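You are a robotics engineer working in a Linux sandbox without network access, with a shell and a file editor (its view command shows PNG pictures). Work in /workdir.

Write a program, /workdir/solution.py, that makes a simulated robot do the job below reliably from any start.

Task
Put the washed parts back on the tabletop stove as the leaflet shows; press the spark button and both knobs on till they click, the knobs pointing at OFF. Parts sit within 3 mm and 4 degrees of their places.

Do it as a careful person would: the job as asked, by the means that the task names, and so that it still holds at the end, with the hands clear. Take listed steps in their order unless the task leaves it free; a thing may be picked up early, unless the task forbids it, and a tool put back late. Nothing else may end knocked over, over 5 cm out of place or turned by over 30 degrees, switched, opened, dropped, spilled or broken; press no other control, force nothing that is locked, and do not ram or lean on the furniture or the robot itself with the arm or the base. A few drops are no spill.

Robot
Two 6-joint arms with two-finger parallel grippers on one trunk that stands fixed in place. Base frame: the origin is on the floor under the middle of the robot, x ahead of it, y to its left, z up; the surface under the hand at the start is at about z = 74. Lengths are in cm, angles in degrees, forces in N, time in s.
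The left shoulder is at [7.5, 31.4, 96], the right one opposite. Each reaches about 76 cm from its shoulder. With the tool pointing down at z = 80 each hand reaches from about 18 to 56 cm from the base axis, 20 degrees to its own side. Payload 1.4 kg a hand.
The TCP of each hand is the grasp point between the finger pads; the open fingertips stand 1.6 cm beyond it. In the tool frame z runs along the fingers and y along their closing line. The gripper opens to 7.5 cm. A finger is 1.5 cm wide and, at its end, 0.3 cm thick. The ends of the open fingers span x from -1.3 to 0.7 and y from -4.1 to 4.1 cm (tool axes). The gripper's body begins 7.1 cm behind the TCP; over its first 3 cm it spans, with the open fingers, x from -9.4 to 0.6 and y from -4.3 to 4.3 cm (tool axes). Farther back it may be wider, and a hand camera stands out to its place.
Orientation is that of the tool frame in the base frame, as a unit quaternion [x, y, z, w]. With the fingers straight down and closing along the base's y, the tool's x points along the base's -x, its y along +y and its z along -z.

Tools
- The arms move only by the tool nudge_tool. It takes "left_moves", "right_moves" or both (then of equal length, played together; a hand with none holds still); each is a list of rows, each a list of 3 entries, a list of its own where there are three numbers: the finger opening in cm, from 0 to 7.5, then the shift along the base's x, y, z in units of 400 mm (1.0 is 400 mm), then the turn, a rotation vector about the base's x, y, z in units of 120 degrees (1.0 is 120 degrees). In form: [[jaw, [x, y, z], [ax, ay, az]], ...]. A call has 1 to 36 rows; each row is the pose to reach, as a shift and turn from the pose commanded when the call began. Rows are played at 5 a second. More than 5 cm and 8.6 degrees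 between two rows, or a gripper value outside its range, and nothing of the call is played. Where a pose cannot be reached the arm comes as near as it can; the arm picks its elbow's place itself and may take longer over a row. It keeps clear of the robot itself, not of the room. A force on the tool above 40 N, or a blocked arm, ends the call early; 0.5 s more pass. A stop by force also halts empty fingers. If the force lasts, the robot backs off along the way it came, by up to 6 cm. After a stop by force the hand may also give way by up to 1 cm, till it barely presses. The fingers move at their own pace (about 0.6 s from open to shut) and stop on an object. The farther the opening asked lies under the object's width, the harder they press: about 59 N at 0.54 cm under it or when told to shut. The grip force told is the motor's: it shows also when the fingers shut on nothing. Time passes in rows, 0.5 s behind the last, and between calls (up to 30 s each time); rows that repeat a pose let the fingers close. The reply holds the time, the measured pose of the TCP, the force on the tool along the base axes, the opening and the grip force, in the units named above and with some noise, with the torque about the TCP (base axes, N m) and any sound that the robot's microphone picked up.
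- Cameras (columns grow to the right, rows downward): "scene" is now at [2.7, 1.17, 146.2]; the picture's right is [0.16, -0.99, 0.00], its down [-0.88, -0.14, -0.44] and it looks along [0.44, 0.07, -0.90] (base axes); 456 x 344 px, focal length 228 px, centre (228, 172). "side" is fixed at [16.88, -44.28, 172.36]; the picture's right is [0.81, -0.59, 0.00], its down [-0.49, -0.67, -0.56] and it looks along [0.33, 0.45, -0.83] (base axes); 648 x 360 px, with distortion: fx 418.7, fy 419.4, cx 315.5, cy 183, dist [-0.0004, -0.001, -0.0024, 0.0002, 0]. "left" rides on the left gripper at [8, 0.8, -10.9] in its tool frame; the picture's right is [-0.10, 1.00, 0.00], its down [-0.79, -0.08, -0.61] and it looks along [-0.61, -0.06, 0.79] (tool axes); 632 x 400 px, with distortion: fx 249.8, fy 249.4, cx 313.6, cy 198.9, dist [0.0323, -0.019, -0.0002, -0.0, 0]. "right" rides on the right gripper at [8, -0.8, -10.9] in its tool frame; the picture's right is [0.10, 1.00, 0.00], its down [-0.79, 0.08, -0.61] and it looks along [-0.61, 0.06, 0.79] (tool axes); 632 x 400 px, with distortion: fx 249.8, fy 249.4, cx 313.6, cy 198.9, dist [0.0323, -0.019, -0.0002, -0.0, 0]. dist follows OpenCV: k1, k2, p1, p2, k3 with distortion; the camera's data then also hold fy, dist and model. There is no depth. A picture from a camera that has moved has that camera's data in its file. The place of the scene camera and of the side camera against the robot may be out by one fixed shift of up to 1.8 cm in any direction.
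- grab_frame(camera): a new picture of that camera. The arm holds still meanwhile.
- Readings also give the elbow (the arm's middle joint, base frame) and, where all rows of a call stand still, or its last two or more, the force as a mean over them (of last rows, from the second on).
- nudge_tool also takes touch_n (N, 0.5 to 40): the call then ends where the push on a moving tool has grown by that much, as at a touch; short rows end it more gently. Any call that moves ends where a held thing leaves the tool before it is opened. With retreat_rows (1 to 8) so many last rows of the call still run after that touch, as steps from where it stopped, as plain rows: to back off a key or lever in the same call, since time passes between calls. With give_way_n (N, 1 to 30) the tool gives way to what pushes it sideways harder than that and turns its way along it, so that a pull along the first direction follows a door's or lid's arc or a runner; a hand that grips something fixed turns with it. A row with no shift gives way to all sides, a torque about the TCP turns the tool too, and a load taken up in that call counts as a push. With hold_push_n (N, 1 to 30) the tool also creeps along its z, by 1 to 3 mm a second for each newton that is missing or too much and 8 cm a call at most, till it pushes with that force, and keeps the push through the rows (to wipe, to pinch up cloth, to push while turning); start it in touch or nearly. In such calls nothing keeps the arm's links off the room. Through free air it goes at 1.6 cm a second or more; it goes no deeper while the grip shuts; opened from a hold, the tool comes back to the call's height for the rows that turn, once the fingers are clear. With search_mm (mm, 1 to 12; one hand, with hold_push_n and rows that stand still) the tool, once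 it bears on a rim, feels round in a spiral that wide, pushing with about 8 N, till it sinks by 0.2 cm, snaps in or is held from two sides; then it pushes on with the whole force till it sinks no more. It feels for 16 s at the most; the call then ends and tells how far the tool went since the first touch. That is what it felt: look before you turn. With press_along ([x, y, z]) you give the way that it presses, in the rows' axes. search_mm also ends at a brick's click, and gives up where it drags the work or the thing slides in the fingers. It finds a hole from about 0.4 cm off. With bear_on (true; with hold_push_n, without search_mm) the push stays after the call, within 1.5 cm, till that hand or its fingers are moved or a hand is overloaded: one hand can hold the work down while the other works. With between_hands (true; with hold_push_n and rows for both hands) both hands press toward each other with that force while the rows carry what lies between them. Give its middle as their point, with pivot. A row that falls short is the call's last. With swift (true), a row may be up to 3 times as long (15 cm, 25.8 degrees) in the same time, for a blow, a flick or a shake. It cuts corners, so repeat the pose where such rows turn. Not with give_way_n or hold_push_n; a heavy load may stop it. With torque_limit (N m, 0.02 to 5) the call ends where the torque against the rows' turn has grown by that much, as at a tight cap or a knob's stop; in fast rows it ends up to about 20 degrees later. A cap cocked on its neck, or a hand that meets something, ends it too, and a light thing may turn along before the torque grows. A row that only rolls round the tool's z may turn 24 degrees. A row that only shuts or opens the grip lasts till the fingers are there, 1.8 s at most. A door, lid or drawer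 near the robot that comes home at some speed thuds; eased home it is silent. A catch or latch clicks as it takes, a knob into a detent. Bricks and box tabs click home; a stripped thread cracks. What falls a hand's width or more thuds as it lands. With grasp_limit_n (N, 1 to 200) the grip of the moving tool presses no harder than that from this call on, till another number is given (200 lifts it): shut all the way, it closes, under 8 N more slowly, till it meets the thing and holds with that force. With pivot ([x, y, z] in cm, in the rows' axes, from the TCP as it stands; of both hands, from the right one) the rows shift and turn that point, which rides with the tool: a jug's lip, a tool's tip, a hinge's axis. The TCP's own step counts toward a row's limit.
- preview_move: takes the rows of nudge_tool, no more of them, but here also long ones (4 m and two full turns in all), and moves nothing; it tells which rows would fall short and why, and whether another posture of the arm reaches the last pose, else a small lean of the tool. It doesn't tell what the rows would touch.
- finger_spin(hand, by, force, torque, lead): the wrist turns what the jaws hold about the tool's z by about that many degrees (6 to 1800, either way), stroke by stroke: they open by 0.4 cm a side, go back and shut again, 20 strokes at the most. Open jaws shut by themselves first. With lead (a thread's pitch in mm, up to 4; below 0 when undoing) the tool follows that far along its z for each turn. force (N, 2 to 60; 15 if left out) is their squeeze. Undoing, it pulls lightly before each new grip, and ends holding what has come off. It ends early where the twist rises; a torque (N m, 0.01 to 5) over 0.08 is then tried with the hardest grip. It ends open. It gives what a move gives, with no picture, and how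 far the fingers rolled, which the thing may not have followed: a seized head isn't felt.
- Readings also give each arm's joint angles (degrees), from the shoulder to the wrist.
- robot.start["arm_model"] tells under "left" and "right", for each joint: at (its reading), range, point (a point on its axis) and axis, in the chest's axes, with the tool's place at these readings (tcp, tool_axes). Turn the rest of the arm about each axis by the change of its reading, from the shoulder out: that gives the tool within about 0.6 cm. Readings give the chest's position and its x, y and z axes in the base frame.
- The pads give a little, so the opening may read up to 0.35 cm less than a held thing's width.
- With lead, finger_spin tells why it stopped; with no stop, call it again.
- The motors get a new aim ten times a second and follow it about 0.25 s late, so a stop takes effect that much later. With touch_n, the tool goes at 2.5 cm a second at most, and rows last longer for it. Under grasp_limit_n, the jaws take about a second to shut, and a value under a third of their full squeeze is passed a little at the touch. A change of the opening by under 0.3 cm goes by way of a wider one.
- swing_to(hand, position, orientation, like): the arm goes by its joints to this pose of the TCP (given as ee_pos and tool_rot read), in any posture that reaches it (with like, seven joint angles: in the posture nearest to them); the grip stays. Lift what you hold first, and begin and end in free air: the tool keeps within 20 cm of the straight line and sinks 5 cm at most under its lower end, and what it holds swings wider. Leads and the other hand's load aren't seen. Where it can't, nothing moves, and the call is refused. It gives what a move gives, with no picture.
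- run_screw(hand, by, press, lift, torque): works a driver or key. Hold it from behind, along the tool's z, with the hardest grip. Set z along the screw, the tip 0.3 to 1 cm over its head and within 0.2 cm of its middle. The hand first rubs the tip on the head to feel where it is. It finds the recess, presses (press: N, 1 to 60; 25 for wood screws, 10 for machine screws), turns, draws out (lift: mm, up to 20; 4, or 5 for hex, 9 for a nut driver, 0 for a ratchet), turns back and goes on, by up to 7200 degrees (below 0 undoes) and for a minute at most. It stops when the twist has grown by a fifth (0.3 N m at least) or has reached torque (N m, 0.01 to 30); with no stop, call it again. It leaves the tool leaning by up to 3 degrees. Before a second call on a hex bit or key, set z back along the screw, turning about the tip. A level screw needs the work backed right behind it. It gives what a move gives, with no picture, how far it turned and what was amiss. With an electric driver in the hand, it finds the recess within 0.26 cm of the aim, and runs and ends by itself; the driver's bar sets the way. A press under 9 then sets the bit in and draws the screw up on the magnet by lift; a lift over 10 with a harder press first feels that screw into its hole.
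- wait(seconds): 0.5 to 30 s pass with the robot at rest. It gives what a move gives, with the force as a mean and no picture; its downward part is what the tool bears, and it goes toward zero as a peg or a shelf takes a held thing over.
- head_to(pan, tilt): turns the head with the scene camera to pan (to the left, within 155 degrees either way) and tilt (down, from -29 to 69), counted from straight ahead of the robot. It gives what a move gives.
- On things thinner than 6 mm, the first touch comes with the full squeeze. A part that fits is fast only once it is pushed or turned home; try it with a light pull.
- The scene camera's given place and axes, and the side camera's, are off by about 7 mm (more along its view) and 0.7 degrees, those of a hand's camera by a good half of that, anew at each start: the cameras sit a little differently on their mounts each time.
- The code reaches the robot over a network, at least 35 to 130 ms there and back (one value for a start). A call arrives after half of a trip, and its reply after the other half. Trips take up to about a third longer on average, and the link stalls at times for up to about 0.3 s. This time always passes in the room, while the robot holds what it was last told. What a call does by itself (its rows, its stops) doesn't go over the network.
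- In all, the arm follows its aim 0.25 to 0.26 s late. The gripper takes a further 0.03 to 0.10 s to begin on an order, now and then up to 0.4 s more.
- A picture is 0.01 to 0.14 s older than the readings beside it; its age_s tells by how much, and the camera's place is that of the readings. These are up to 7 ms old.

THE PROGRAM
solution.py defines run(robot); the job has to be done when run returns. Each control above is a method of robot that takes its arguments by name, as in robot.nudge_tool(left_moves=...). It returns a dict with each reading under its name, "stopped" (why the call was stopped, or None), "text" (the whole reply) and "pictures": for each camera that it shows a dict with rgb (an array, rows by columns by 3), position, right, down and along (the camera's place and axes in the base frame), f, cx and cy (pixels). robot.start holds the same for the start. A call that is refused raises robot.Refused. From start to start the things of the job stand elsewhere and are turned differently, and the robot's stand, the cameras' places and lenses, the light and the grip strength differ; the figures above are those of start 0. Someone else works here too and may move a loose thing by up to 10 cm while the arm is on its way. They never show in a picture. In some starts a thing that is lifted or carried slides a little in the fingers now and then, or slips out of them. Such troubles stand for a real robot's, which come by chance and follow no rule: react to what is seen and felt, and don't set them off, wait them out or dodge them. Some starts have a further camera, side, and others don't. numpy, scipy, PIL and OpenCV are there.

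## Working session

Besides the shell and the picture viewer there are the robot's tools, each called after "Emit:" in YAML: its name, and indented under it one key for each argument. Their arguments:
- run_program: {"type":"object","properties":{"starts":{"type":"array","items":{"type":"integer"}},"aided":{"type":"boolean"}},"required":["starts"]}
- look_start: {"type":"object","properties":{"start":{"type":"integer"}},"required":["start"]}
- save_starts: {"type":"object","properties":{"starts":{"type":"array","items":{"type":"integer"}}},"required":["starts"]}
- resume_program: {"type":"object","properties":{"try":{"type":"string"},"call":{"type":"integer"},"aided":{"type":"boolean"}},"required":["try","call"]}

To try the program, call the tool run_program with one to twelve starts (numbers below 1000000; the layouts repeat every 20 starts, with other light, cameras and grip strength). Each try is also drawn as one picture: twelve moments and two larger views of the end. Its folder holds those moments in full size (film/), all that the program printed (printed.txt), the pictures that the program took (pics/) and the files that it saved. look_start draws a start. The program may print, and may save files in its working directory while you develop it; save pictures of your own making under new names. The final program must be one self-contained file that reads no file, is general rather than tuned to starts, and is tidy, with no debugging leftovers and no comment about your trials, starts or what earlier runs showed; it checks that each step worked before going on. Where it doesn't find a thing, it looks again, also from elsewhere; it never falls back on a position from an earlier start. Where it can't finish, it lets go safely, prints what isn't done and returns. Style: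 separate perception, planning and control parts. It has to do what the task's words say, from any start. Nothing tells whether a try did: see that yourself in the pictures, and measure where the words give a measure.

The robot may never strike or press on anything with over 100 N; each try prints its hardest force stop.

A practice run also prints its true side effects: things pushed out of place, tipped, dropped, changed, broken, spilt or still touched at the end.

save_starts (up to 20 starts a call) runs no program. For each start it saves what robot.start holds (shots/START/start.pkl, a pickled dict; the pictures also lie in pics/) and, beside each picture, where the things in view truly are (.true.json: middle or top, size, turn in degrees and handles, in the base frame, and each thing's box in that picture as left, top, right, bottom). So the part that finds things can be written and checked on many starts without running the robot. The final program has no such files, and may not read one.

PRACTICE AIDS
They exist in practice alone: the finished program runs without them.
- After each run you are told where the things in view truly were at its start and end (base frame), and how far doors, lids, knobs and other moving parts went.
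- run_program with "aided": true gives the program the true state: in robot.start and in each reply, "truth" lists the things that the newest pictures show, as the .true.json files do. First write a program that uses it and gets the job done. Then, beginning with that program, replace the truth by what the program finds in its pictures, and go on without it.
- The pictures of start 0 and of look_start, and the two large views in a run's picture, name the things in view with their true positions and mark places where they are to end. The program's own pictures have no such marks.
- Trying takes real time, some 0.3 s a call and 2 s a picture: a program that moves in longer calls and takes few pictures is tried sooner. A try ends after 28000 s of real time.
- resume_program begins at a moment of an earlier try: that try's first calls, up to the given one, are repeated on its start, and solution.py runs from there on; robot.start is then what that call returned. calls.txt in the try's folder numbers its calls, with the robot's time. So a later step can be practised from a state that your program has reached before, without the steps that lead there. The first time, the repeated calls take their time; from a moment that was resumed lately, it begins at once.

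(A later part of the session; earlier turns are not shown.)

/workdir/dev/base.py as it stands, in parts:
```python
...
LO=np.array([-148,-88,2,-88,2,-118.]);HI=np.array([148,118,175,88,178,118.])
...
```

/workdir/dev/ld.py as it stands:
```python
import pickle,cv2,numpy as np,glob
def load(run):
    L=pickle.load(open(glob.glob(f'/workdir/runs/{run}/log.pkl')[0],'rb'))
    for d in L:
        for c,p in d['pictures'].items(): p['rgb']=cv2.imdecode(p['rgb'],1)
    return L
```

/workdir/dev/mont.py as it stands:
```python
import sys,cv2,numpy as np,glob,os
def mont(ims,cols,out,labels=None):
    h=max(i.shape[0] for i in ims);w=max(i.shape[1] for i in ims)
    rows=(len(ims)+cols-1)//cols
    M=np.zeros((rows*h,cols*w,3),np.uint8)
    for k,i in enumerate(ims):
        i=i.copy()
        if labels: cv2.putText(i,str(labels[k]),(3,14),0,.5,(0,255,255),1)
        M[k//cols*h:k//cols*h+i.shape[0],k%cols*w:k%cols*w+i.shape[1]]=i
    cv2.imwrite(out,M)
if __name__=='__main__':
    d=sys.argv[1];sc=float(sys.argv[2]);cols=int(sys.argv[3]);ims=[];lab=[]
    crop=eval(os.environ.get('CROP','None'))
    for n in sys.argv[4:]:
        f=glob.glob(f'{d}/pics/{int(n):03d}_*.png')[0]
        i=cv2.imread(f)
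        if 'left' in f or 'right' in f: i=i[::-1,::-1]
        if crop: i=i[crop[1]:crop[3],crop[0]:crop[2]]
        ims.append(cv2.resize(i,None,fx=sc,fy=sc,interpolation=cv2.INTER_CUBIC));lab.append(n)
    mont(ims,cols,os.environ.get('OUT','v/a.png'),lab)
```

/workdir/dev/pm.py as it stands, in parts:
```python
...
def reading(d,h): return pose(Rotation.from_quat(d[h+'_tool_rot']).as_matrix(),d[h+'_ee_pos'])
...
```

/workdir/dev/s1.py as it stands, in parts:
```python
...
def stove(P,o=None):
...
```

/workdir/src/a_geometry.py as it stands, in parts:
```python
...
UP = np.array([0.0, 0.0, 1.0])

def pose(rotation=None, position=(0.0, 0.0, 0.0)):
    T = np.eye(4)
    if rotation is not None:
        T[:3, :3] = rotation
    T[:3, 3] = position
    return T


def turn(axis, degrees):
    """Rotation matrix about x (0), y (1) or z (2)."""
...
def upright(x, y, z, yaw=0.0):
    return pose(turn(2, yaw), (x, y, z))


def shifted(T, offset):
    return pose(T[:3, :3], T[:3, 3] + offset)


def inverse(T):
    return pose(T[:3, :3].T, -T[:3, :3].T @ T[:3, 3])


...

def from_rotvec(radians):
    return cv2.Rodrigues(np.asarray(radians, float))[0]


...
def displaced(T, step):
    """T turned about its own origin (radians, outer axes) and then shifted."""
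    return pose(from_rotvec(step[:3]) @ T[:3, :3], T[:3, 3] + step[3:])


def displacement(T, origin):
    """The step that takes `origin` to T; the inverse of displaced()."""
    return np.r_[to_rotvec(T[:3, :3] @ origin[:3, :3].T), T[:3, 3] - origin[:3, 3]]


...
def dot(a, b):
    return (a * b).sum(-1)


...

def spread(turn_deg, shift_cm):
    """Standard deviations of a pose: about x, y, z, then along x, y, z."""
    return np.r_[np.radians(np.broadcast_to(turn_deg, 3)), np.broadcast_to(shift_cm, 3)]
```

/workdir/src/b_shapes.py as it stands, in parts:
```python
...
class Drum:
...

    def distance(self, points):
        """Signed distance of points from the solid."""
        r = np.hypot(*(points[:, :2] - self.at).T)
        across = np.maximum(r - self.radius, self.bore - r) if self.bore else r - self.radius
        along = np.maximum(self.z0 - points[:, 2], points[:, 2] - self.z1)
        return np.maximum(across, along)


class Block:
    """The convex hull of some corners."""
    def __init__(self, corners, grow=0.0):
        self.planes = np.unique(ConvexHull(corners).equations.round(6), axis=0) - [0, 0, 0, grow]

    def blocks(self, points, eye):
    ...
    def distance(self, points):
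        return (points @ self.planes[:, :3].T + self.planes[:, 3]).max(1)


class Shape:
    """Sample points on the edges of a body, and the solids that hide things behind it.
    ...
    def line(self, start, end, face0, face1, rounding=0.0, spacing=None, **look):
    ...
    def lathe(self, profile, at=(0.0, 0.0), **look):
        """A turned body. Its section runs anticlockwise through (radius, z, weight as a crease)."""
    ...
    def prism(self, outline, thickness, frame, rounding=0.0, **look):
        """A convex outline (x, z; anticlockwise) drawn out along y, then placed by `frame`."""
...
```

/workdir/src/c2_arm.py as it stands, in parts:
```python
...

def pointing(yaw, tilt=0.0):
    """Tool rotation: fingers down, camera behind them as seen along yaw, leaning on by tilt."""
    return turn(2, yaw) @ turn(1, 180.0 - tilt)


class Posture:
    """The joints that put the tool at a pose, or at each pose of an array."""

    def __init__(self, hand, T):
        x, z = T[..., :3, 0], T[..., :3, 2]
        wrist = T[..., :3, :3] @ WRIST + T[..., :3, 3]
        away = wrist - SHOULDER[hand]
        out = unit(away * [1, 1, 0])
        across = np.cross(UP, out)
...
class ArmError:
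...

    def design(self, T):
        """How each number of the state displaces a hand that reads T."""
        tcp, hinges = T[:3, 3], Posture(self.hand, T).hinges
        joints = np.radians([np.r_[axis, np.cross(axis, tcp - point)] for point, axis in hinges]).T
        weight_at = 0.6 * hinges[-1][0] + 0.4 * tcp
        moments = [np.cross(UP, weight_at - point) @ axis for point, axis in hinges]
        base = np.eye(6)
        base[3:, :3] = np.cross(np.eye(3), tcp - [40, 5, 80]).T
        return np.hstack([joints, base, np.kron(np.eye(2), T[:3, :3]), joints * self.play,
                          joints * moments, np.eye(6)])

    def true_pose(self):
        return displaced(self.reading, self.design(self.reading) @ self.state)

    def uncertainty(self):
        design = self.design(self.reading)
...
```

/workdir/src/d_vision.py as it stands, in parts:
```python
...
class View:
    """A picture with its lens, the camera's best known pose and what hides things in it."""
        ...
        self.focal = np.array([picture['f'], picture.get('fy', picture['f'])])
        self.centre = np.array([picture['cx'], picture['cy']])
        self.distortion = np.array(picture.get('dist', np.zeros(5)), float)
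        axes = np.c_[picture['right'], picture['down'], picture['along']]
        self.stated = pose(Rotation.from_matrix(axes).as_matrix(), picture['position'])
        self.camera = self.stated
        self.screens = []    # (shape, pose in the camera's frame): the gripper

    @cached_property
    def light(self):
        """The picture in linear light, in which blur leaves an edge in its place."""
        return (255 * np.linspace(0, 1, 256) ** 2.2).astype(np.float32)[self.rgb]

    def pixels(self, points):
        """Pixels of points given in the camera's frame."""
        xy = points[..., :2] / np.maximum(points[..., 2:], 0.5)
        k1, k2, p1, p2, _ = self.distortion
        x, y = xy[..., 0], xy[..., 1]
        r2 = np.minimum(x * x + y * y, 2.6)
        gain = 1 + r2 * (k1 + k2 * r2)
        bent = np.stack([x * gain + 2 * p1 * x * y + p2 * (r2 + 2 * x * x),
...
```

View /workdir/v/a.png

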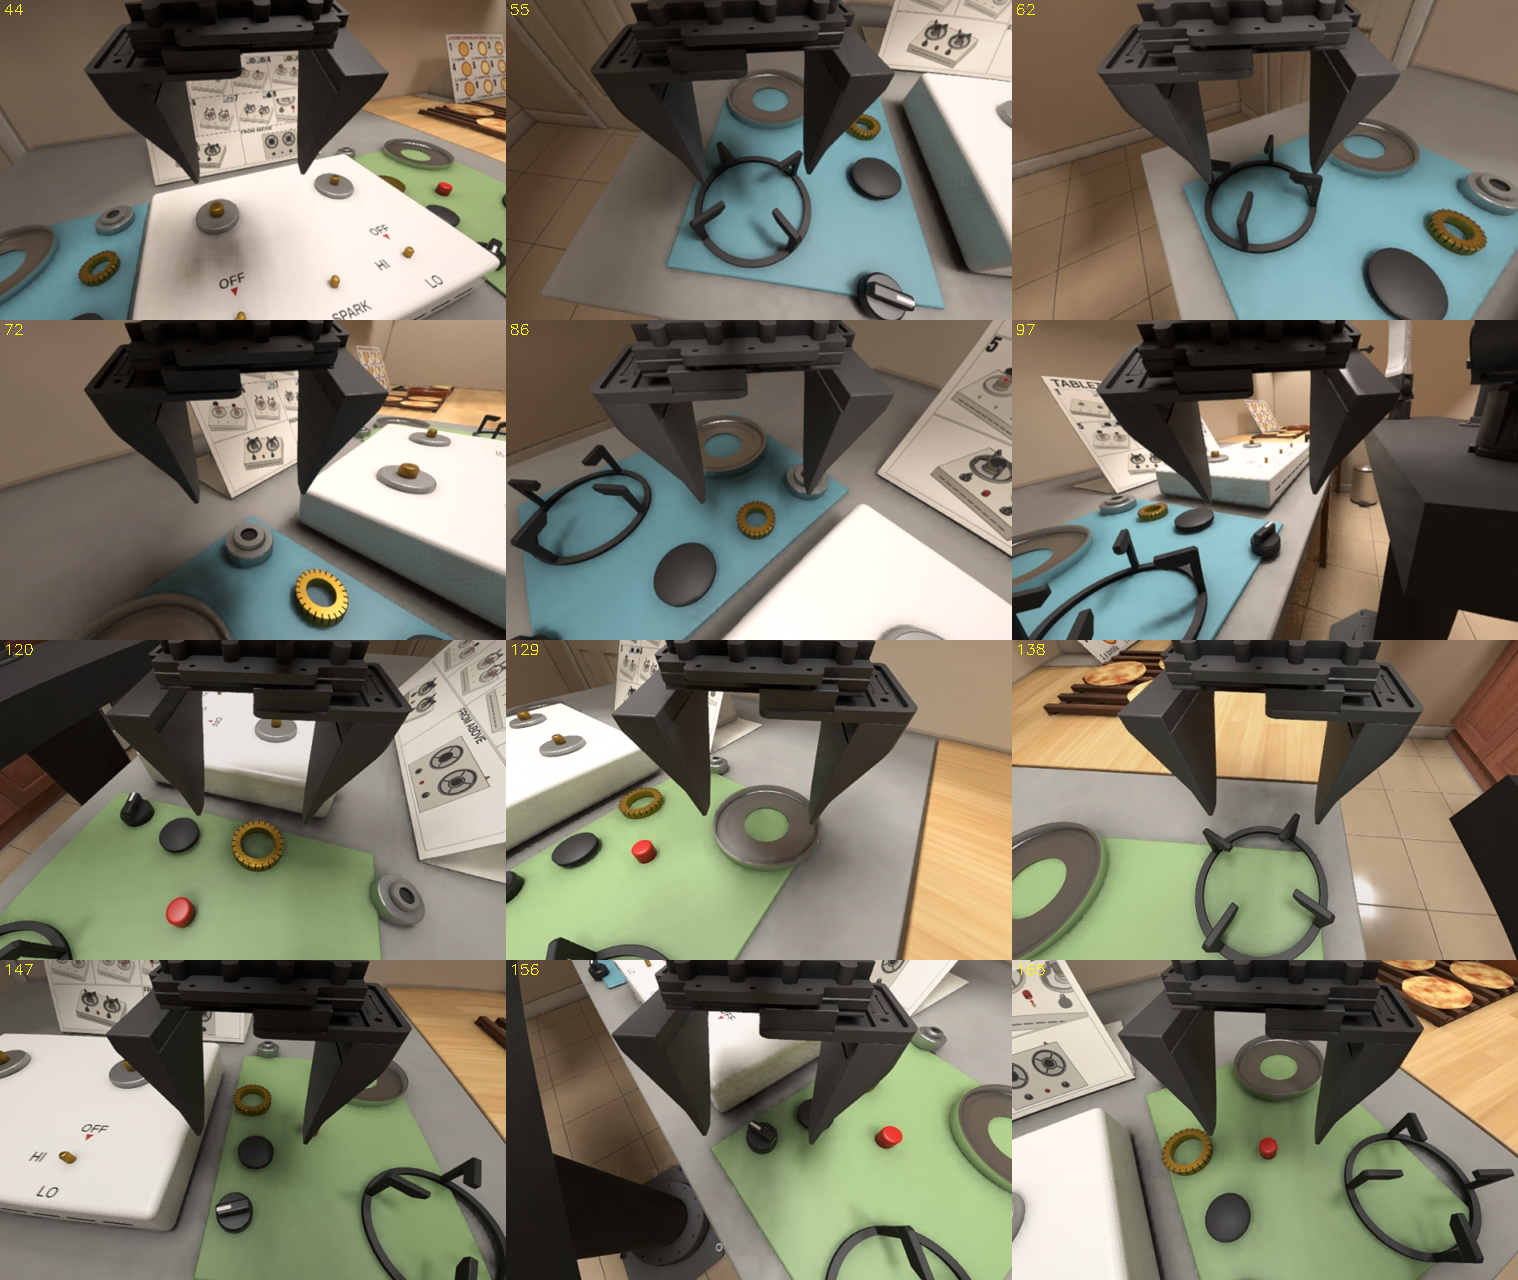

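```bash
cd /workdir && rm -f dev/sobs*.pkl && python3 - <<'E'
import pickle,numpy as np
exec(open('dev/ba.py').read()); exec(open('dev/pm.py').read())
print(np.__version__)
for n in range(20):
    s=pickle.load(open(f'shots/{n}/start.pkl','rb'))
    out=[]
    for h in HANDS:
        v=View(s['pictures'][h]); m=inverse(reading(s,h))@v.stated
        out.append(np.abs(displacement(m,CAMERA_MOUNT[h])).max().round(3))
    import json
    T=json.load(open(f'shots/{n}/pics/000_scene.true.json'))['things']
    print(n,out,list(s['pictures']),s['left_ee_pos'],s['right_ee_pos'],[(t['name'][:5],t['centre'][:2],t['yaw']) for t in T if 'board' in t['name'] or 'tabletop' in t['name']])
print(s.keys()); print(s['text'])
L=load('004_start14'); print(L[3]['text'])
E
cat runs/002_start0/printed.txt | head -40
```

```text
2.3.5
0 [np.float64(0.045), np.float64(0.084)] ['scene', 'right', 'left', 'side'] [22.77, 49.85, 98.79] [28.74, -42.13, 98.92] [('table', [43.8, 12.5], -90.0), ('teal ', [45.8, 48.2], -92.0), ('green', [46.1, -22.2], -90.0)]
1 [np.float64(0.047), np.float64(0.063)] ['scene', 'right', 'left', 'side'] [33.64, 25.03, 98.84] [29.89, -39.38, 98.57] [('table', [40.7, 18.0], -90.0), ('green', [39.7, -17.3], -88.0), ('teal ', [41.9, 52.2], -91.0)]
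2 [np.float64(0.054), np.float64(0.047)] ['scene', 'right', 'left', 'side'] [26.05, 46.28, 98.64] [25.98, -45.98, 101.24] [('table', [45.7, 3.0], -90.0), ('teal ', [47.0, 37.8], -91.0), ('green', [46.1, -32.2], -90.0)]
3 [np.float64(0.035), np.float64(0.11)] ['scene', 'right', 'left', 'side'] [20.45, 51.56, 98.8] [29.94, -39.58, 98.59] [('table', [45.7, 18.0], -90.0), ('teal ', [46.1, 53.2], -90.0), ('green', [46.7, -18.0], -92.0)]
4 [np.float64(0.032), np.float64(0.103)] ['scene', 'right', 'left', 'side'] [26.61, 45.82, 98.72] [25.77, -46.77, 98.79] [('table', [42.9, 2.3], -88.0), ('teal ', [46.7, 37.7], -88.0), ('green', [46.1, -32.2], -90.0)]
5 [np.float64(0.039), np.float64(0.043)] ['scene', 'right', 'left', 'side'] [24.36, 47.66, 102.84] [27.28, -44.2, 98.71] [('table', [50.2, 7.7], -91.0), ('green', [51.7, -27.9], -86.0), ('teal ', [51.1, 43.2], -90.0)]
6 [np.float64(0.051), np.float64(0.091)] ['scene', 'right', 'left', 'side'] [22.81, 49.78, 98.82] [28.73, -42.3, 101.4] [('table', [45.7, 13.0], -90.0), ('teal ', [45.9, 48.0], -92.0), ('green', [46.1, -22.2], -90.0)]
7 [np.float64(0.044), np.float64(0.088)] ['scene', 'right', 'left', 'side'] [32.25, 22.86, 102.17] [31.33, -11.84, 98.83] [('table', [40.6, 8.0], -90.0), ('green', [41.1, -27.2], -90.0), ('teal ', [41.1, 43.2], -90.0)]
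8 [np.float64(0.048), np.float64(0.142)] ['scene', 'right', 'left', 'side'] [33.83, 20.65, 98.82] [27.76, -43.42, 98.58] [('table', [40.6, 8.0], -90.0), ('green', [41.1, -27.2], -90.0), ('teal ', [41.1, 43.2], -90.0)]
9 [np.float64(0.036), np.float64(0.085)] ['scene', 'right', 'left', 'side'] [26.61, 45.78, 98.63] [25.72, -46.9, 98.79] [('table', [45.7, 2.4], -91.0), ('teal ', [46.1, 38.2], -90.0), ('green', [46.1, -32.2], -90.0)]
10 [np.float64(0.076), np.float64(0.111)] ['scene', 'right', 'left', 'side'] [30.69, 13.14, 98.86] [31.51, -10.97, 98.89] [('table', [50.7, 8.0], -90.0), ('green', [50.9, -27.6], -87.0), ('teal ', [52.4, 42.4], -89.0)]
11 [np.float64(0.045), np.float64(0.123)] ['scene', 'right', 'left', 'side'] [23.68, 48.28, 103.37] [27.91, -43.45, 98.65] [('table', [40.6, 8.0], -90.0), ('green', [41.1, -27.2], -90.0), ('teal ', [41.9, 42.7], -92.0)]
12 [np.float64(0.052), np.float64(0.057)] ['scene', 'right', 'left', 'side'] [33.7, 28.3, 98.83] [29.72, -40.42, 98.59] [('table', [50.6, 18.0], -90.0), ('teal ', [51.1, 53.2], -90.0), ('green', [51.1, -17.2], -90.0)]
13 [np.float64(0.054), np.float64(0.129)] ['scene', 'right', 'left', 'side'] [29.84, 14.91, 101.72] [31.66, -10.72, 98.86] [('table', [35.7, 3.0], -90.0), ('green', [34.9, -33.2], -92.0), ('teal ', [37.5, 38.1], -89.0)]
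14 [np.float64(0.046), np.float64(0.115)] ['scene', 'right', 'left', 'side'] [30.06, 14.52, 98.85] [27.69, -43.78, 98.79] [('table', [45.7, 8.0], -90.0), ('green', [46.1, -27.2], -90.0), ('teal ', [46.1, 43.2], -90.0)]
15 [np.float64(0.03), np.float64(0.127)] ['scene', 'right', 'left', 'side'] [30.65, 13.38, 98.84] [27.4, -44.09, 98.61] [('table', [45.7, 8.0], -90.0), ('green', [46.1, -27.2], -90.0), ('teal ', [46.1, 43.2], -90.0)]
16 [np.float64(0.041), np.float64(0.123)] ['scene', 'right', 'left', 'side'] [24.11, 48.31, 101.75] [27.67, -43.82, 98.78] [('table', [50.7, 8.0], -90.0), ('green', [51.1, -27.2], -90.0), ('teal ', [51.1, 43.2], -90.0)]
17 [np.float64(0.034), np.float64(0.123)] ['scene', 'right', 'left', 'side'] [31.71, 23.6, 102.38] [28.96, -41.9, 98.82] [('table', [45.7, 13.0], -90.0), ('green', [45.0, -23.5], -90.0), ('teal ', [46.1, 48.2], -90.0)]
18 [np.float64(0.063), np.float64(0.112)] ['scene', 'right', 'left', 'side'] [30.21, 14.2, 98.83] [28.05, -43.84, 98.69] [('table', [40.6, 8.0], -90.0), ('green', [41.1, -27.2], -90.0), ('teal ', [41.1, 43.2], -90.0)]
19 [np.float64(0.041), np.float64(0.078)] ['scene', 'right', 'left', 'side'] [32.6, 22.36, 98.83] [26.83, -5.17, 98.86] [('table', [40.6, 12.8], -90.0), ('green', [40.9, -24.1], -91.0), ('teal ', [41.1, 48.2], -90.0)]
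dict_keys(['stopped', 'text', 't', 'left_ee_pos', 'left_tool_rot', 'left_wrist_force', 'left_torque', 'left_grip_width', 'left_grip_force', 'left_joint angles', 'left_elbow', 'right_ee_pos', 'right_tool_rot', 'right_wrist_force', 'right_torque', 'right_grip_width', 'right_grip_force', 'right_joint angles', 'right_elbow', 'chest position', 'chest axes', 'head pan, tilt', 'pictures', 'arm_model'])
t: 0.0
left_ee_pos: [32.6, 22.36, 98.83]
left_tool_rot: [0.001, 1.0, 0.001, 0.001]
left_wrist_force: [-1.1, -0.2, -0.2]
left_torque: [0.02, 0.03, 0.0]
left_grip_width: 7.49
left_grip_force: 0.1
left_joint angles: [13.9, 10.3, 0.0, 91.5, 78.2, 90.1, 13.8]
left_elbow: [12.57, 28.41, 122.06]
right_ee_pos: [26.83, -5.17, 98.86]
right_tool_rot: [-0.001, 1.0, 0.003, 0.0]
right_wrist_force: [0.2, 0.6, 0.3]
right_torque: [0.04, -0.03, -0.02]
right_grip_width: 7.51
right_grip_force: 0.1
right_joint angles: [44.5, 18.0, 0.0, 81.7, 80.1, 89.8, 44.3]
right_elbow: [13.38, -22.99, 121.16]
chest position: [0.02, -0.01, 96.0]
chest axes: [[1.0, 0.0004, 0.0], [-0.0004, 1.0, 0.0], [0.0, 0.0, 1.0]]
head pan, tilt: [11.2, 61.9]
t: 5.5
left_ee_pos: [38.11, 21.99, 103.92]
left_tool_rot: [0.359, 0.868, -0.131, 0.316]
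left_wrist_force: [1.4, 0.3, 0.9]
left_torque: [0.03, -0.01, 0.0]
left_grip_width: 0.0
left_grip_force: 34.3
left_joint angles: [6.0, -8.6, 0.0, 104.1, 51.3, 66.2, -31.7]
left_elbow: [4.08, 29.86, 122.22]
right_ee_pos: [24.98, -47.91, 99.9]
right_tool_rot: [-0.001, 1.0, -0.003, 0.0]
right_wrist_force: [-0.2, 0.3, 0.0]
right_torque: [-0.02, -0.01, -0.03]
right_grip_width: 7.48
right_grip_force: 0.1
right_joint angles: [-37.3, 4.8, 0.0, 95.3, 79.8, 90.2, -37.4]
right_elbow: [9.47, -32.72, 122.39]
left joints allow a turn about the tool's z of: [80.0, -160.0]
chest position: [-0.01, 0.01, 96.0]
chest axes: [[1.0, 0.0, 0.0], [0.0, 1.0, 0.0], [0.0, 0.0, 1.0]]
head pan, tilt: [4.8, 60.2]
go left [ 45  35 100] err [0.04 0.01 0.1 ] [-0.3  0.1 -0.3] None []
go left [ 65  22 102] err [-0.15  0.02 -0.18] [ 0.4 -0.1  0.6] None []
go left [ 77  20 100] err [0.08 0.18 0.12] [-0.2 -0.2 -0.1] None []
go left [74 20 93] err [-0.08 -0.01 -0.12] [-0.1  0.6 -0.4] None []
go left [69 20 87] err [ 0.08 -0.22  0.24] [ 0.2 -0.6 -0. ] None []
go left [55 22 86] err [ 0.   -0.12 -0.22] [ 0.2 -0.1  0.1] None []
go left [49.  22.7 87. ] err [0.   0.08 0.15] [ 0.   0.3 -0.1] None []
go left [40.  22.7 85. ] err [-0.01  0.16 -0.19] [0.  0.3 0.3] None []
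go left [42.  22.7 86. ] err [-0.08 -0.14 -0.01] [ 0.  -0.1  0. ] None []
go left [38 13 88] err [ 0.14 -0.02  0.13] [ 0.  -0.5 -0.3] None []
go left [44 39 88] err [-0.04  0.04 -0.04] [ 0.1 -0.1  0.3] None []
go left [38 38 81] err [-0.08 -0.19 -0.01] [0.1 0.3 0. ] None []
go left [46 39 81] err [0.11 0.23 0.29] [-0.2  0.1 -0.1] None []
go left [55 39 81] err [-0.1  -0.09 -0.14] [-0.2 -0.3 -0. ] None []
go left [62 39 81] err [ 0.17  0.   -0.05] [ 0.3  0.2 -0.1] None []
go left [60 54 83] err [0.13 0.02 0.12] [ 0.2 -0.1 -0. ] None []
go left [43 54 87] err [-0.01 -0.04 -0.37] [-0.2 -0.2  0.5] None []
go left [25 50 98] err [0.05 0.02 0.05] [0.1 0.1 0.1] None []
go right [ 45 -25 100] err [-0.36  0.08 -0.01] [0.1 0.  0.4] None []
go right [ 62  -8 102] err [ 0.26 -0.21 -0.08] [ 0.1  0.4 -0.4] None []
go right [ 73  -3 100] err [-0.09  0.01 -0.61] [-0.4  1.  -0.1] None []
go right [72 -3 93] err [0.21 0.16 0.63] [ 0.4 -1.5 -0.1] None []
go right [67 -2 87] err [ 0.   -0.03  0.17] [-0.   0.   0.3] None []
go right [52  3 87] err [-0.01 -0.03 -0.31] [-0.1  0.1 -0.1] None []
go right [ 53 -20  87] err [-0.12  0.1   0.16] [ 0.2 -0.2 -0.3] None []
go right [ 53 -22  81] err [ 0.1  -0.1   0.36] [ 0.  -0.2  0. ] None []
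go right [ 66 -13  82] err [-0.43 -0.15 -0.86] [-0.5  1.5  0.2] None []
go right [ 56 -36  82] err [0.24 0.2  0.18] [-0.1 -1.2  0.1] None []
go right [ 45 -33  88] err [0.16 0.05 0.26] [ 0.3 -0.4  0. ] None []
go right [ 33 -18  88] err [ 0.01 -0.11  0.32] [-0.3  0.3  0.3] None []
go right [ 33 -18  81] err [-0.05  0.    0.01] [ 0.   0.  -0.1] None []
```

```bash
cd /workdir && python3 - <<'E'
import sys; sys.path.insert(0,'dev')
from mont import *
ims=[cv2.imread(f'shots/{n}/pics/000_scene.png')[:250] for n in range(20)]
mont(ims,4,'v/a.png',list(range(20)))
E
```

```text
(no output)
```

View /workdir/v/a.png

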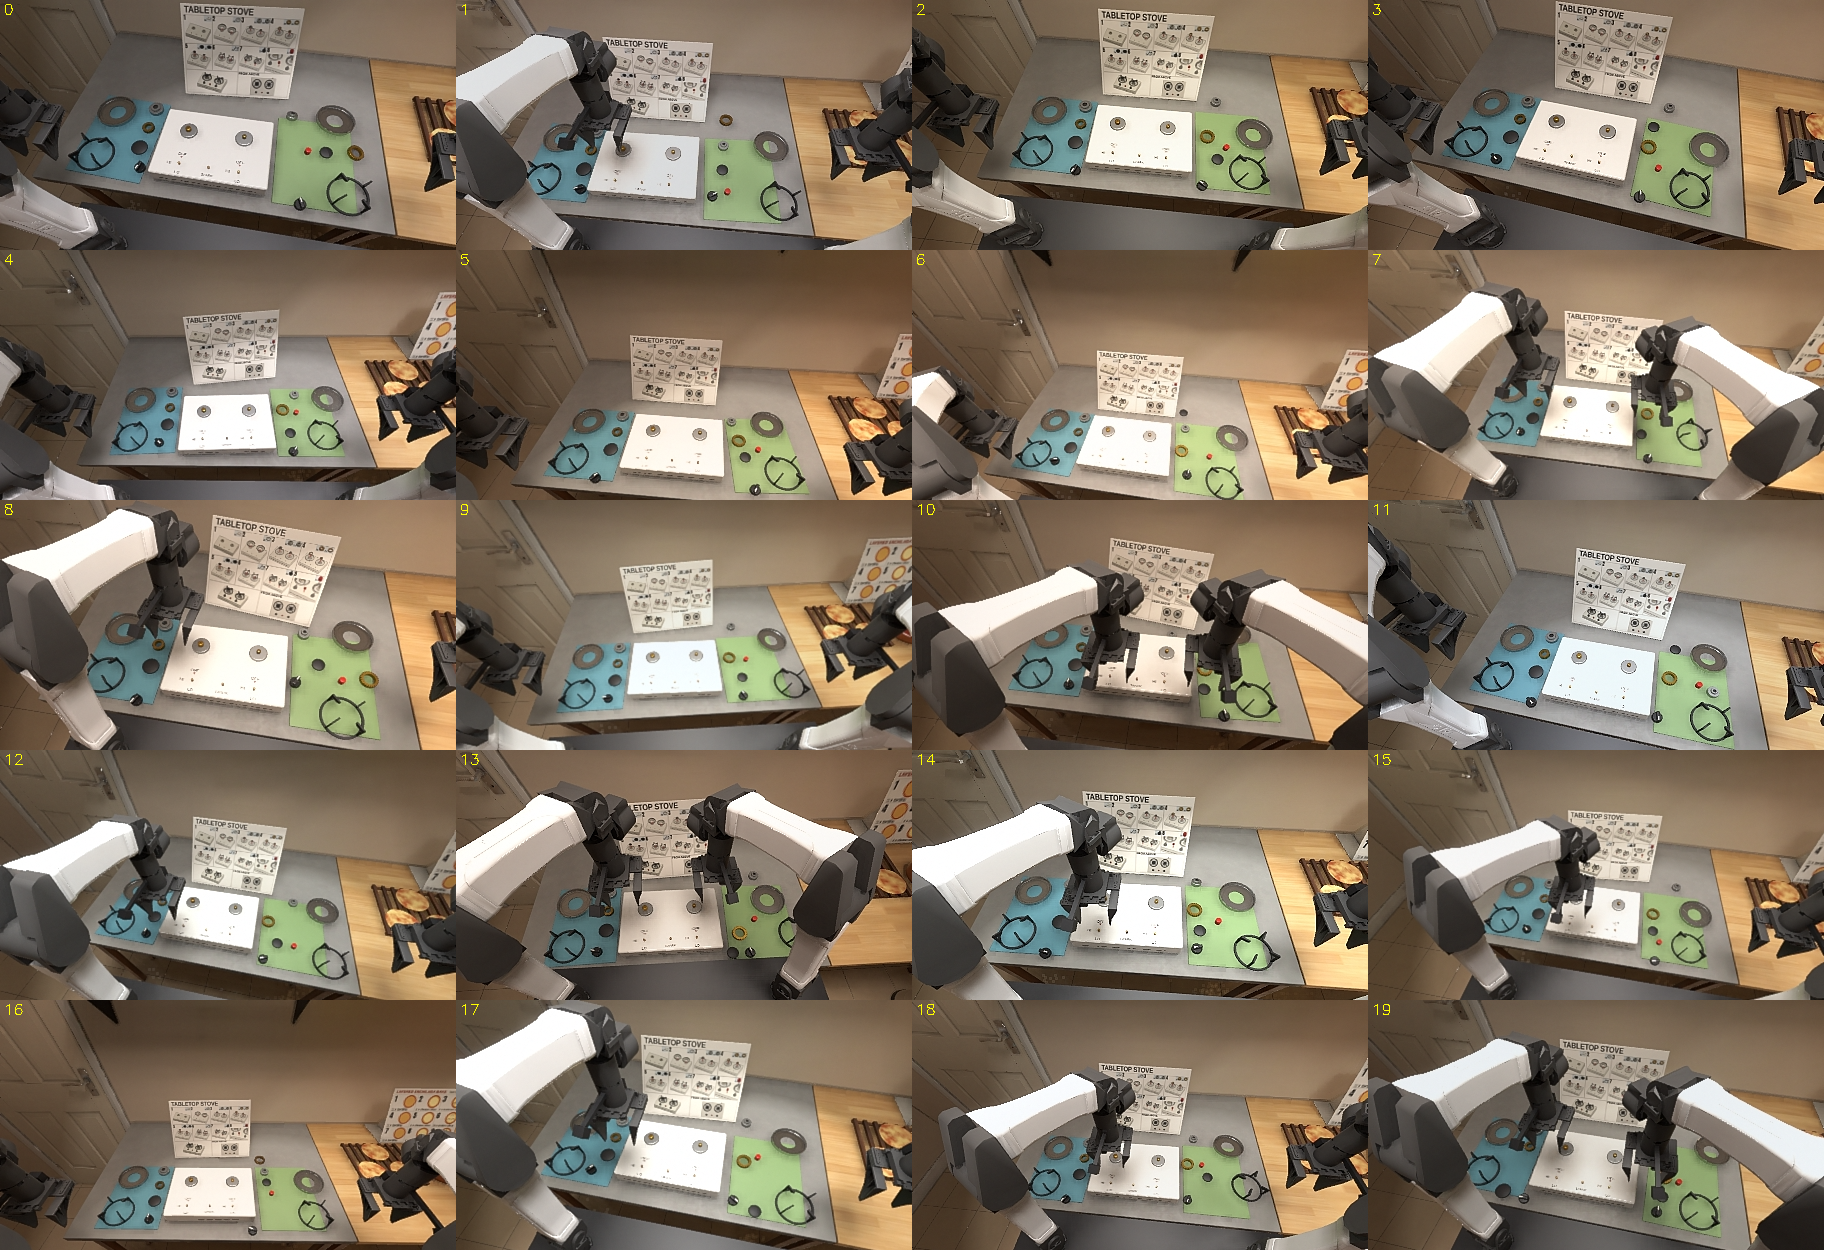

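```bash
cd /workdir && python3 - <<'E'
import re
def sub(f,a,b,n=1):
    s=open(f).read(); assert a in s,(f,a); open(f,'w').write(s.replace(a,b,n))
g='src/a_geometry.py'
sub(g,'''def from_rotvec(radians):
    return cv2.Rodrigues(np.asarray(radians, float))[0]
''','''def from_rotvec(radians):
    return Rotation.from_rotvec(np.reshape(radians, (-1, 3))).as_matrix().reshape(np.shape(radians) + (3,))
''')
sub(g,'''    return pose(from_rotvec(step[:3]) @ T[:3, :3], T[:3, 3] + step[3:])
''','''    return pose(from_rotvec(step[..., :3]) @ T[..., :3, :3], T[..., :3, 3] + step[..., 3:])
''')
sub(g,'''def pose(rotation=None, position=(0.0, 0.0, 0.0)):
    T = np.eye(4)
    if rotation is not None:
        T[:3, :3] = rotation
    T[:3, 3] = position
    return T
''','''def pose(rotation=np.eye(3), position=(0.0, 0.0, 0.0)):
    """One pose, or an array of poses."""
    T = np.zeros(np.broadcast_shapes(np.shape(rotation)[:-2], np.shape(position)[:-1]) + (4, 4))
    T[..., :3, :3], T[..., :3, 3], T[..., 3, 3] = rotation, position, 1.0
    return T
''')
sub(g,'''    return pose(T[:3, :3], T[:3, 3] + offset)
''','''    return pose(T[..., :3, :3], T[..., :3, 3] + offset)


def raised(T, height):
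    return shifted(T, np.multiply.outer(height, UP))
''')
sub(g,'''def spread(''','''def grid(*axes):
    return np.stack(np.meshgrid(*axes, indexing='ij'), -1).reshape(-1, len(axes))


def spread(''')
b='src/b_shapes.py'
sub(b,'''    def distance(self, points):
        """Signed distance of points from the solid."""
        r = np.hypot(*(points[:, :2] - self.at).T)
        across = np.maximum(r - self.radius, self.bore - r) if self.bore else r - self.radius
        along = np.maximum(self.z0 - points[:, 2], points[:, 2] - self.z1)
        return np.maximum(across, along)
''','''    def surface(self, spacing):
        rings = []
        for r in steps(self.bore, self.radius, spacing):
            a = steps(0, 2 * np.pi, spacing / max(r, spacing))
            for z in steps(self.z0, self.z1, spacing) if r == self.radius else (self.z0, self.z1):
                rings.append(np.c_[r * np.cos(a), r * np.sin(a), 0 * a] + [*self.at, z])
        return np.vstack(rings)
''')
sub(b,'''        self.planes = np.unique(ConvexHull(corners).equations.round(6), axis=0) - [0, 0, 0, grow]
''','''        hull = ConvexHull(corners)
        self.triangles = hull.points[hull.simplices]
        self.planes = np.unique(hull.equations.round(6), axis=0) - [0, 0, 0, grow]
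''')
sub(b,'''    def distance(self, points):
        return (points @ self.planes[:, :3].T + self.planes[:, 3]).max(1)
''','''    def surface(self, spacing):
        patches = []
        for a, b, c in self.triangles:
            longest = np.linalg.norm([a - b, b - c, c - a], axis=1).max()
            shares = grid(*[steps(0, 1, spacing / longest)] * 2)
            patches.append(a + shares[shares.sum(1) < 1.0001] @ [b - a, c - a])
        points = np.vstack(patches)
        sparse = np.unique((points / spacing).round(), axis=0, return_index=True)[1]
        return np.vstack([points[sparse], np.unique(self.triangles.reshape(-1, 3), axis=0)])
''')
sub(b,'''    def distance(self, points):
        return np.min([solid.distance(points) for solid in self.solids], 0)
''','''    @cached_property
    def cloud(self):
        """Points all over the solids."""
        return np.vstack([solid.surface(0.4) for solid in self.solids])
''')
sub(g,'''def grid(''','''def steps(start, end, longest):
    return np.linspace(start, end, int(np.ceil(abs(end - start) / longest)) + 1)


def grid(''')
a='src/c2_arm.py'
s=open(a).read()
i=s.index('    def design(self, T):'); j=s.index('    def true_pose')
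s=s[:i]+'''    def design(self, T):
        """How each number of the state displaces a hand that reads T."""
        tcp, hinges = T[..., :3, 3], Posture(self.hand, T).hinges
        weight_at = 0.6 * hinges[-1][0] + 0.4 * tcp
        joints, moments = np.zeros(T.shape[:-2] + (6, 6)), np.zeros(T.shape[:-2] + (1, 6))
        for i, (point, axis) in enumerate(hinges):
            joints[..., :3, i], joints[..., 3:, i] = np.radians(axis), np.radians(np.cross(axis, tcp - point))
            moments[..., 0, i] = dot(np.cross(UP, weight_at - point), axis)
        rest, tool = np.eye(6) + 0 * joints, 0 * joints
        base = rest.copy()
        base[..., 3:, :3] = np.cross((tcp - [40, 5, 80])[..., None, :], np.eye(3))
        tool[..., :3, :3] = tool[..., 3:, 3:] = T[..., :3, :3]
        return np.concatenate([joints, base, tool, joints * self.play, joints * moments, rest], -1)

'''+s[j:]
open(a,'w').write(s)
E
python3 - <<'E'
import numpy as np
v=np.array([1.,2,3]); print(np.cross(np.eye(3),v).T, np.cross(v[None,:],np.eye(3)))
E
```

```text
[[ 0.  3. -2.]
 [-3.  0.  1.]
 [ 2. -1.  0.]] [[ 0.  3. -2.]
 [-3.  0.  1.]
 [ 2. -1.  0.]]
```

```bash
cd /workdir && cat > src/c_models.py <<'E'
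# ======================================================================================
# Models of the gripper, the stove and its parts
# ======================================================================================

TABLE, BOARD_TOP, STOVE_TOP = 74.0, 74.6, 80.6
STOVE_HALF, BOARD_HALF = np.array([13.0, 19.0]), np.array([17.5, 13.5])
BURNER_X, STEM_X, SIDE_Y = 3.97, -8.84, 9.51    # on the stove's top: x to its back, y to its left
FULL_OPENING = 7.5


def box(xs, ys, zs):
    return [(x, y, z) for x in xs for y in ys for z in zs]


def pointing(yaw, tilt=0.0):
    """Tool rotation: fingers down, camera behind them as seen along yaw, leaning on by tilt."""
    return turn(2, yaw) @ turn(1, 180.0 - tilt)


def gripper_shape(hand, opening):
    """The fingers' outline and the solids of the whole gripper, in the tool's frame."""
    shape = Shape(tone=-1, spacing=0.3)
    plate_side = 1 if hand == 'left' else -1
    for side in (1, -1):
        def at(*corners):
            return np.array(corners) * [1, side, 1] + [0, side * opening / 2, 0]

        tip, knee, root, pad, heel, back, top = at(
            (0.615, 0.293, 1.6), (0.652, 0.753, -1.143), (0.65, 2.13, -4.4), (0.615, 0.0, 1.6),
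            (-0.478, 0.0, 1.63), (-1.763, 0.0, 0.218), (-4.975, 0.215, -3.372))
        inner, front = [0, -side, 0], [1, 0, 0]
        shape.line(tip, knee, front, [-1, side, 0]).line(knee, root, front, [-1, side, 0])
        shape.line(pad, tip, front, UP, spacing=0.1).line(pad, heel, inner, UP, spacing=0.2)
        shape.line(heel, back, inner, [-1, 0, 1]).line(back, top, inner, [-1, 0, 1])
        waist = [(0.64, 0.0, -1.13), (0.64, 0.75, -1.13), (-2.93, 0.08, -1.13), (-2.93, 0.75, -1.13)]
        end = [(0.61, 0.0, 1.6), (0.61, 0.28, 1.6), (-0.47, 0.0, 1.62), (-0.47, 0.28, 1.62),
               (-1.73, 0.0, 0.19), (-1.73, 0.5, 0.19)]
        base = [(0.66, 2.55, -5.3), (0.66, 2.6, -7.2), (0.66, 0.1, -7.2), (-8.4, 0.45, -7.2),
                (-8.4, 2.6, -7.2), (-6.7, 2.55, -5.3)]
        shape.solids += [Block(at(*end, *waist), 0.08), Block(at(*waist, *base), 0.12)]
        if side == plate_side:
            shape.solids.append(Block(at(*box((-9.4, 0.7), (-3.4, 2.8), (-8.4, -6.2)))))
    shape.solids.append(Block(box((-9.4, 0.7), (-4.5, 4.5), (-18.0, -7.0))))
    return shape


def finger_outline(hand, opening):
    shape = gripper_shape(hand, opening)
    shape.solids = []
    return shape


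@lru_cache(None)
def gripper_cloud(hand, opening):
    """Points on the gripper and its camera, with the room that each of them should keep."""
    camera = Block(box((7.2, 10.0), (-2.3, 2.3), (-13.2, -10.4)))
    stalk = Block(box((0.0, 8.0), (-0.4, 0.4), (-12.4, -11.6)))
    points = np.vstack([solid.surface(1.0) for solid in [*gripper_shape(hand, opening).solids, camera, stalk]])
    points = points[points[:, 2] > -14]
    return points, 0.12 + 0.05 * (1.6 - points[:, 2])


def stove_shape():
    shape = Shape(tone=-1)
    (half_x, half_y), seat = STOVE_HALF, 0.81
    for side, jet in ((1, 1.005), (-1, 0.703)):
        x, y = side * half_x, side * half_y
        shape.line([x, 1 - half_y, 0], [x, half_y - 1, 0], UP, [side, 0, 0], 0.89, 1.0, tone=1, crease=0)
        shape.line([1 - half_x, y, 0], [half_x - 1, y, 0], UP, [0, side, 0], 0.89, 1.0, tone=1, crease=0)
        y = side * SIDE_Y
        shape.lathe([(0, 0, 0), (3, 0, 1), (3, 0.46, 0), (2.79, seat, 0), (0, seat, 0)], (BURNER_X, y))
        shape.lathe([(0, seat, 0), (jet, seat, 1), (jet, 1.7, 0), (jet - 0.17, 2.07, 0), (0, 2.07, 0)],
                    (BURNER_X, y))
        shape.marks += [(-5.13, y + 0.085, 0.72, 1.9), (-6.183, y, 0.6, 0.9),    # OFF and its arrow
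                        (-8.82, y + 3.426, 0.9, 1.2), (-11.879, y, 0.7, 1.4)]    # HI and LO
    for y in (-SIDE_Y, 0, SIDE_Y):
        shape.lathe([(0, 0, 0), (0.4, 0, 1), (0.4, 0.915, 0), (0.21, 1.215, 0), (0, 1.215, 0)], (STEM_X, y))
    shape.marks.append((-11.314, 0.061, 0.8, 2.5))    # SPARK
    shape.solids.append(Block(box((-half_x, half_x), (-half_y, half_y), (TABLE - STOVE_TOP, 0)), -0.4))
    return shape


def sheet_shape(half_x, half_y, thickness, tone=0):
    """A flat rectangle whose face is the plane z = 0."""
    shape = Shape(tone, spacing=1.0)
    for side in (1, -1):
        x, y = side * half_x, side * half_y
        shape.line([x, -half_y, 0], [x, half_y, 0], UP, [side, 0, 0])
        shape.line([-half_x, y, 0], [half_x, y, 0], UP, [0, side, 0])
    shape.solids.append(Block(box((-half_x, half_x), (-half_y, half_y), (-thickness, 0)), -0.05))
    return shape


def pan_shape():
    return Shape(spacing=0.4).lathe([(3.116, 0, 1), (7.14, 0, 1), (7.206, 1.409, 0.5), (6.912, 1.409, 0.5),
                                     (6.7, 0.31, 0), (3.116, 0.31, 0.3)])


def head_shape(radius, shoulder, boss, height, bore):
    return Shape(spacing=0.2).lathe([
        (0, 0, 0), (radius, 0, 1), (radius, shoulder - 0.1, 0.3), (radius - 0.1, shoulder, 0.3),
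        (boss, shoulder, 0.5), (boss - 0.08, height, 0.5), (bore, height, 1), (bore, 1.7, 0), (0, 1.7, 0)])


def ring_shape(radius, bore):
    return Shape(spacing=0.2).lathe([(bore, 0, 1), (radius, 0, 1), (radius, 1.3, 0), (bore, 1.3, 0.5)])


def cap_shape(radius):
    return Shape(tone=-1, spacing=0.2).lathe([(0, 0, 0), (1, 0, 0), (1, 0.56, 0), (radius, 0.56, 1),
                                              (radius, 1.18, 0), (0.6 * radius, 1.32, 0), (0, 1.4, 0)])


def support_shape():
    shape = Shape(tone=-1, spacing=0.4)
    shape.lathe([(5.974, 0, 0), (6.752, 0, 0), (6.752, 0.548, 0), (5.974, 0.548, 0)])
    for yaw in (0, 90, 180, 270):
        frame = upright(0, 0, 0, yaw)
        shape.prism([(6.032, 0.35), (6.68, 0.35), (6.684, 4.22), (5.815, 4.22)], 0.557, frame, crease=0)
        shape.prism([(3.992, 4.023), (6.687, 4.023), (6.687, 5.067), (6.438, 5.345), (3.326, 5.345),
                     (3.326, 4.688)], 0.569, frame, crease=0)
    return shape


def knob_shape():
    """The knob, with its white pointer along x."""
    shape = Shape(tone=-1, spacing=0.2)
    shape.lathe([(0, 0, 0), (1.905, 0, 1), (1.905, 1.08, 0), (1.705, 1.33, 0), (0, 1.33, 0)])
    shape.prism([(-1.688, 1.03), (1.688, 1.03), (1.688, 2.774), (-1.688, 2.774)], 1.179, np.eye(4), 0.354,
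                crease=0)
    pointer = [(0.212, -0.158, 2.774), (1.561, -0.158, 2.774), (1.561, 0.158, 2.774), (0.212, 0.158, 2.774)]
    for i in range(4):
        shape.line(pointer[i - 1], pointer[i], UP, UP, spacing=0.15)
    return shape


def button_shape():
    return Shape(spacing=0.15).lathe([(0, 0, 0), (1.097, 0, 1), (1.097, 1.773, 0), (0.899, 1.971, 0),
                                      (0, 1.971, 0)])


@dataclass(eq=False)
class Kind:
    """A kind of part. Its frame has its origin in the middle of its foot."""
    name: str
    shape: Shape
    radius: float
    height: float
    width: float          # of what the fingers pinch
    tips: tuple           # heights for the fingertips, the best first
    pinches: tuple = ((0, 0, 0, 0),)    # heading, x, y, and the change of x with the tool's lean
    period: float = 0     # the turn that brings it onto itself; 0 if it is round

    @property
    def opening(self):
        return min(self.width + 1.8, FULL_OPENING)

    @cached_property
    def turns(self):
        return np.array([upright(0, 0, 0, yaw) for yaw in np.arange(0, 360, self.period or 10)])

    @cached_property
    def grips(self):
        """Poses of the tool in the part's frame, with the lean and the lack of depth of each."""
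        rows = []
        for tilt in range(-10, 66, 5):
            sine = np.sin(np.radians(tilt))
            for heading, x, y, slide in self.pinches:
                R = pointing(heading, tilt)
                contact = R @ [0.5 * sine, 0, 1.6]
                lowest = min(R[2] @ [0.615, 0, 1.6], R[2] @ [-0.478, 0, 1.63])
                rows += [(pose(R, (x + slide * sine - contact[0], y - contact[1], tip - lowest)), tilt,
                          tip - self.tips[0]) for tip in self.tips]
        return [np.array(column) for column in zip(*rows)]


STOVE = stove_shape()
BOARD = sheet_shape(*BOARD_HALF, BOARD_TOP - TABLE)
LEAFLET = sheet_shape(15.0, 21.5, 0.3, tone=1)

PAN = Kind('drip pan', pan_shape(), 7.21, 1.41, 0.3, (0.5, 0.75), ((0, 0, 7.05, 0), (0, 0, -7.05, 0)))
LARGE_HEAD = Kind('large burner head', head_shape(2.815, 1.534, 1.8, 2.135, 1.006), 2.82, 2.14, 5.6, (0.3, 0.55, 0.8))
SMALL_HEAD = Kind('small burner head', head_shape(2.165, 1.463, 1.14, 2.188, 0.683), 2.17, 2.19, 4.3, (0.3, 0.55, 0.8))
LARGE_RING = Kind('large flame ring', ring_shape(2.88, 1.958), 2.88, 1.3, 5.8, (0.25, 0.5, 0.75))
SMALL_RING = Kind('small flame ring', ring_shape(2.247, 1.317), 2.25, 1.3, 4.5, (0.25, 0.5, 0.75))
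LARGE_CAP = Kind('large burner cap', cap_shape(2.911), 2.91, 1.4, 5.8, (0.5, 0.75))
SMALL_CAP = Kind('small burner cap', cap_shape(2.25), 2.25, 1.4, 4.5, (0.5, 0.75))
SUPPORT = Kind('pan support', support_shape(), 6.75, 5.35, 0.57, (3.3,), ((180, 5.2, 0, -1.2), (0, 4.6, 0, 1.2)), 90)
KNOB = Kind('stove knob', knob_shape(), 1.9, 2.77, 1.18, (1.5,), ((0, 0, 0, 0), (180, 0, 0, 0)), 360)
BUTTON = Kind('spark button', button_shape(), 1.1, 1.97, 2.2, (0.7,))


@dataclass(eq=False)
class Place:
    """Where a part belongs on the stove."""
    name: str
    kind: Kind
    local: np.ndarray
    depth: float          # how far the part goes down over what receives it
    clicks: bool = False


def leaflet_places():
    """The places in the leaflet's order; the large burner is the left one."""
    sides = (('left', SIDE_Y), ('right', -SIDE_Y))
    layers = [((PAN, PAN), 0.0, 0, 0.81), ((LARGE_HEAD, SMALL_HEAD), 0.81, 0, 1.26),
              ((LARGE_RING, SMALL_RING), 2.31, 0, 0.7), ((LARGE_CAP, SMALL_CAP), 3.03, 0, 0.6),
              ((SUPPORT, SUPPORT), 0.3, 45, 1.1)]
    places = [Place(f'{side} {kind.name}', kind, upright(BURNER_X, y, z, yaw), depth)
              for kinds, z, yaw, depth in layers for kind, (side, y) in zip(kinds, sides)]
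    places += [Place(f'{side} {KNOB.name}', KNOB, upright(STEM_X, y, 0.15), 1.1, True) for side, y in sides]
    return places + [Place(BUTTON.name, BUTTON, upright(STEM_X, 0, 0.15), 1.1, True)]


PLACES = leaflet_places()


E
python3 - <<'E'
def sub(f,a,b,n=1):
    s=open(f).read(); assert a in s,(f,a); open(f,'w').write(s.replace(a,b,n))
a='/workdir/src/c2_arm.py'
s=open(a).read(); i=s.index('def pointing'); j=s.index('class Posture'); open(a,'w').write(s[:i]+s[j:].rstrip()+'\n\n\n')
E
git init -q . 2>/dev/null; mv src/c2_arm.py src/d_arm.py; mv src/d_vision.py src/e_vision.py
python3 - <<'E'
exec(open('/workdir/dev/ba.py').read())
import time
for s in (STOVE,BOARD,LEAFLET,PAN.shape,SUPPORT.shape,KNOB.shape,LARGE_HEAD.shape):
    t=time.time(); print(len(s.cloud),round(time.time()-t,2))
print(len(gripper_cloud('left',7.5)[0]), PAN.grips[0].shape)
E
```

```text
19692 0.13
12290 0.08
16794 0.11
2480 0.0
1539 0.03
584 0.0
1235 0.0
973 (64, 4, 4)
```

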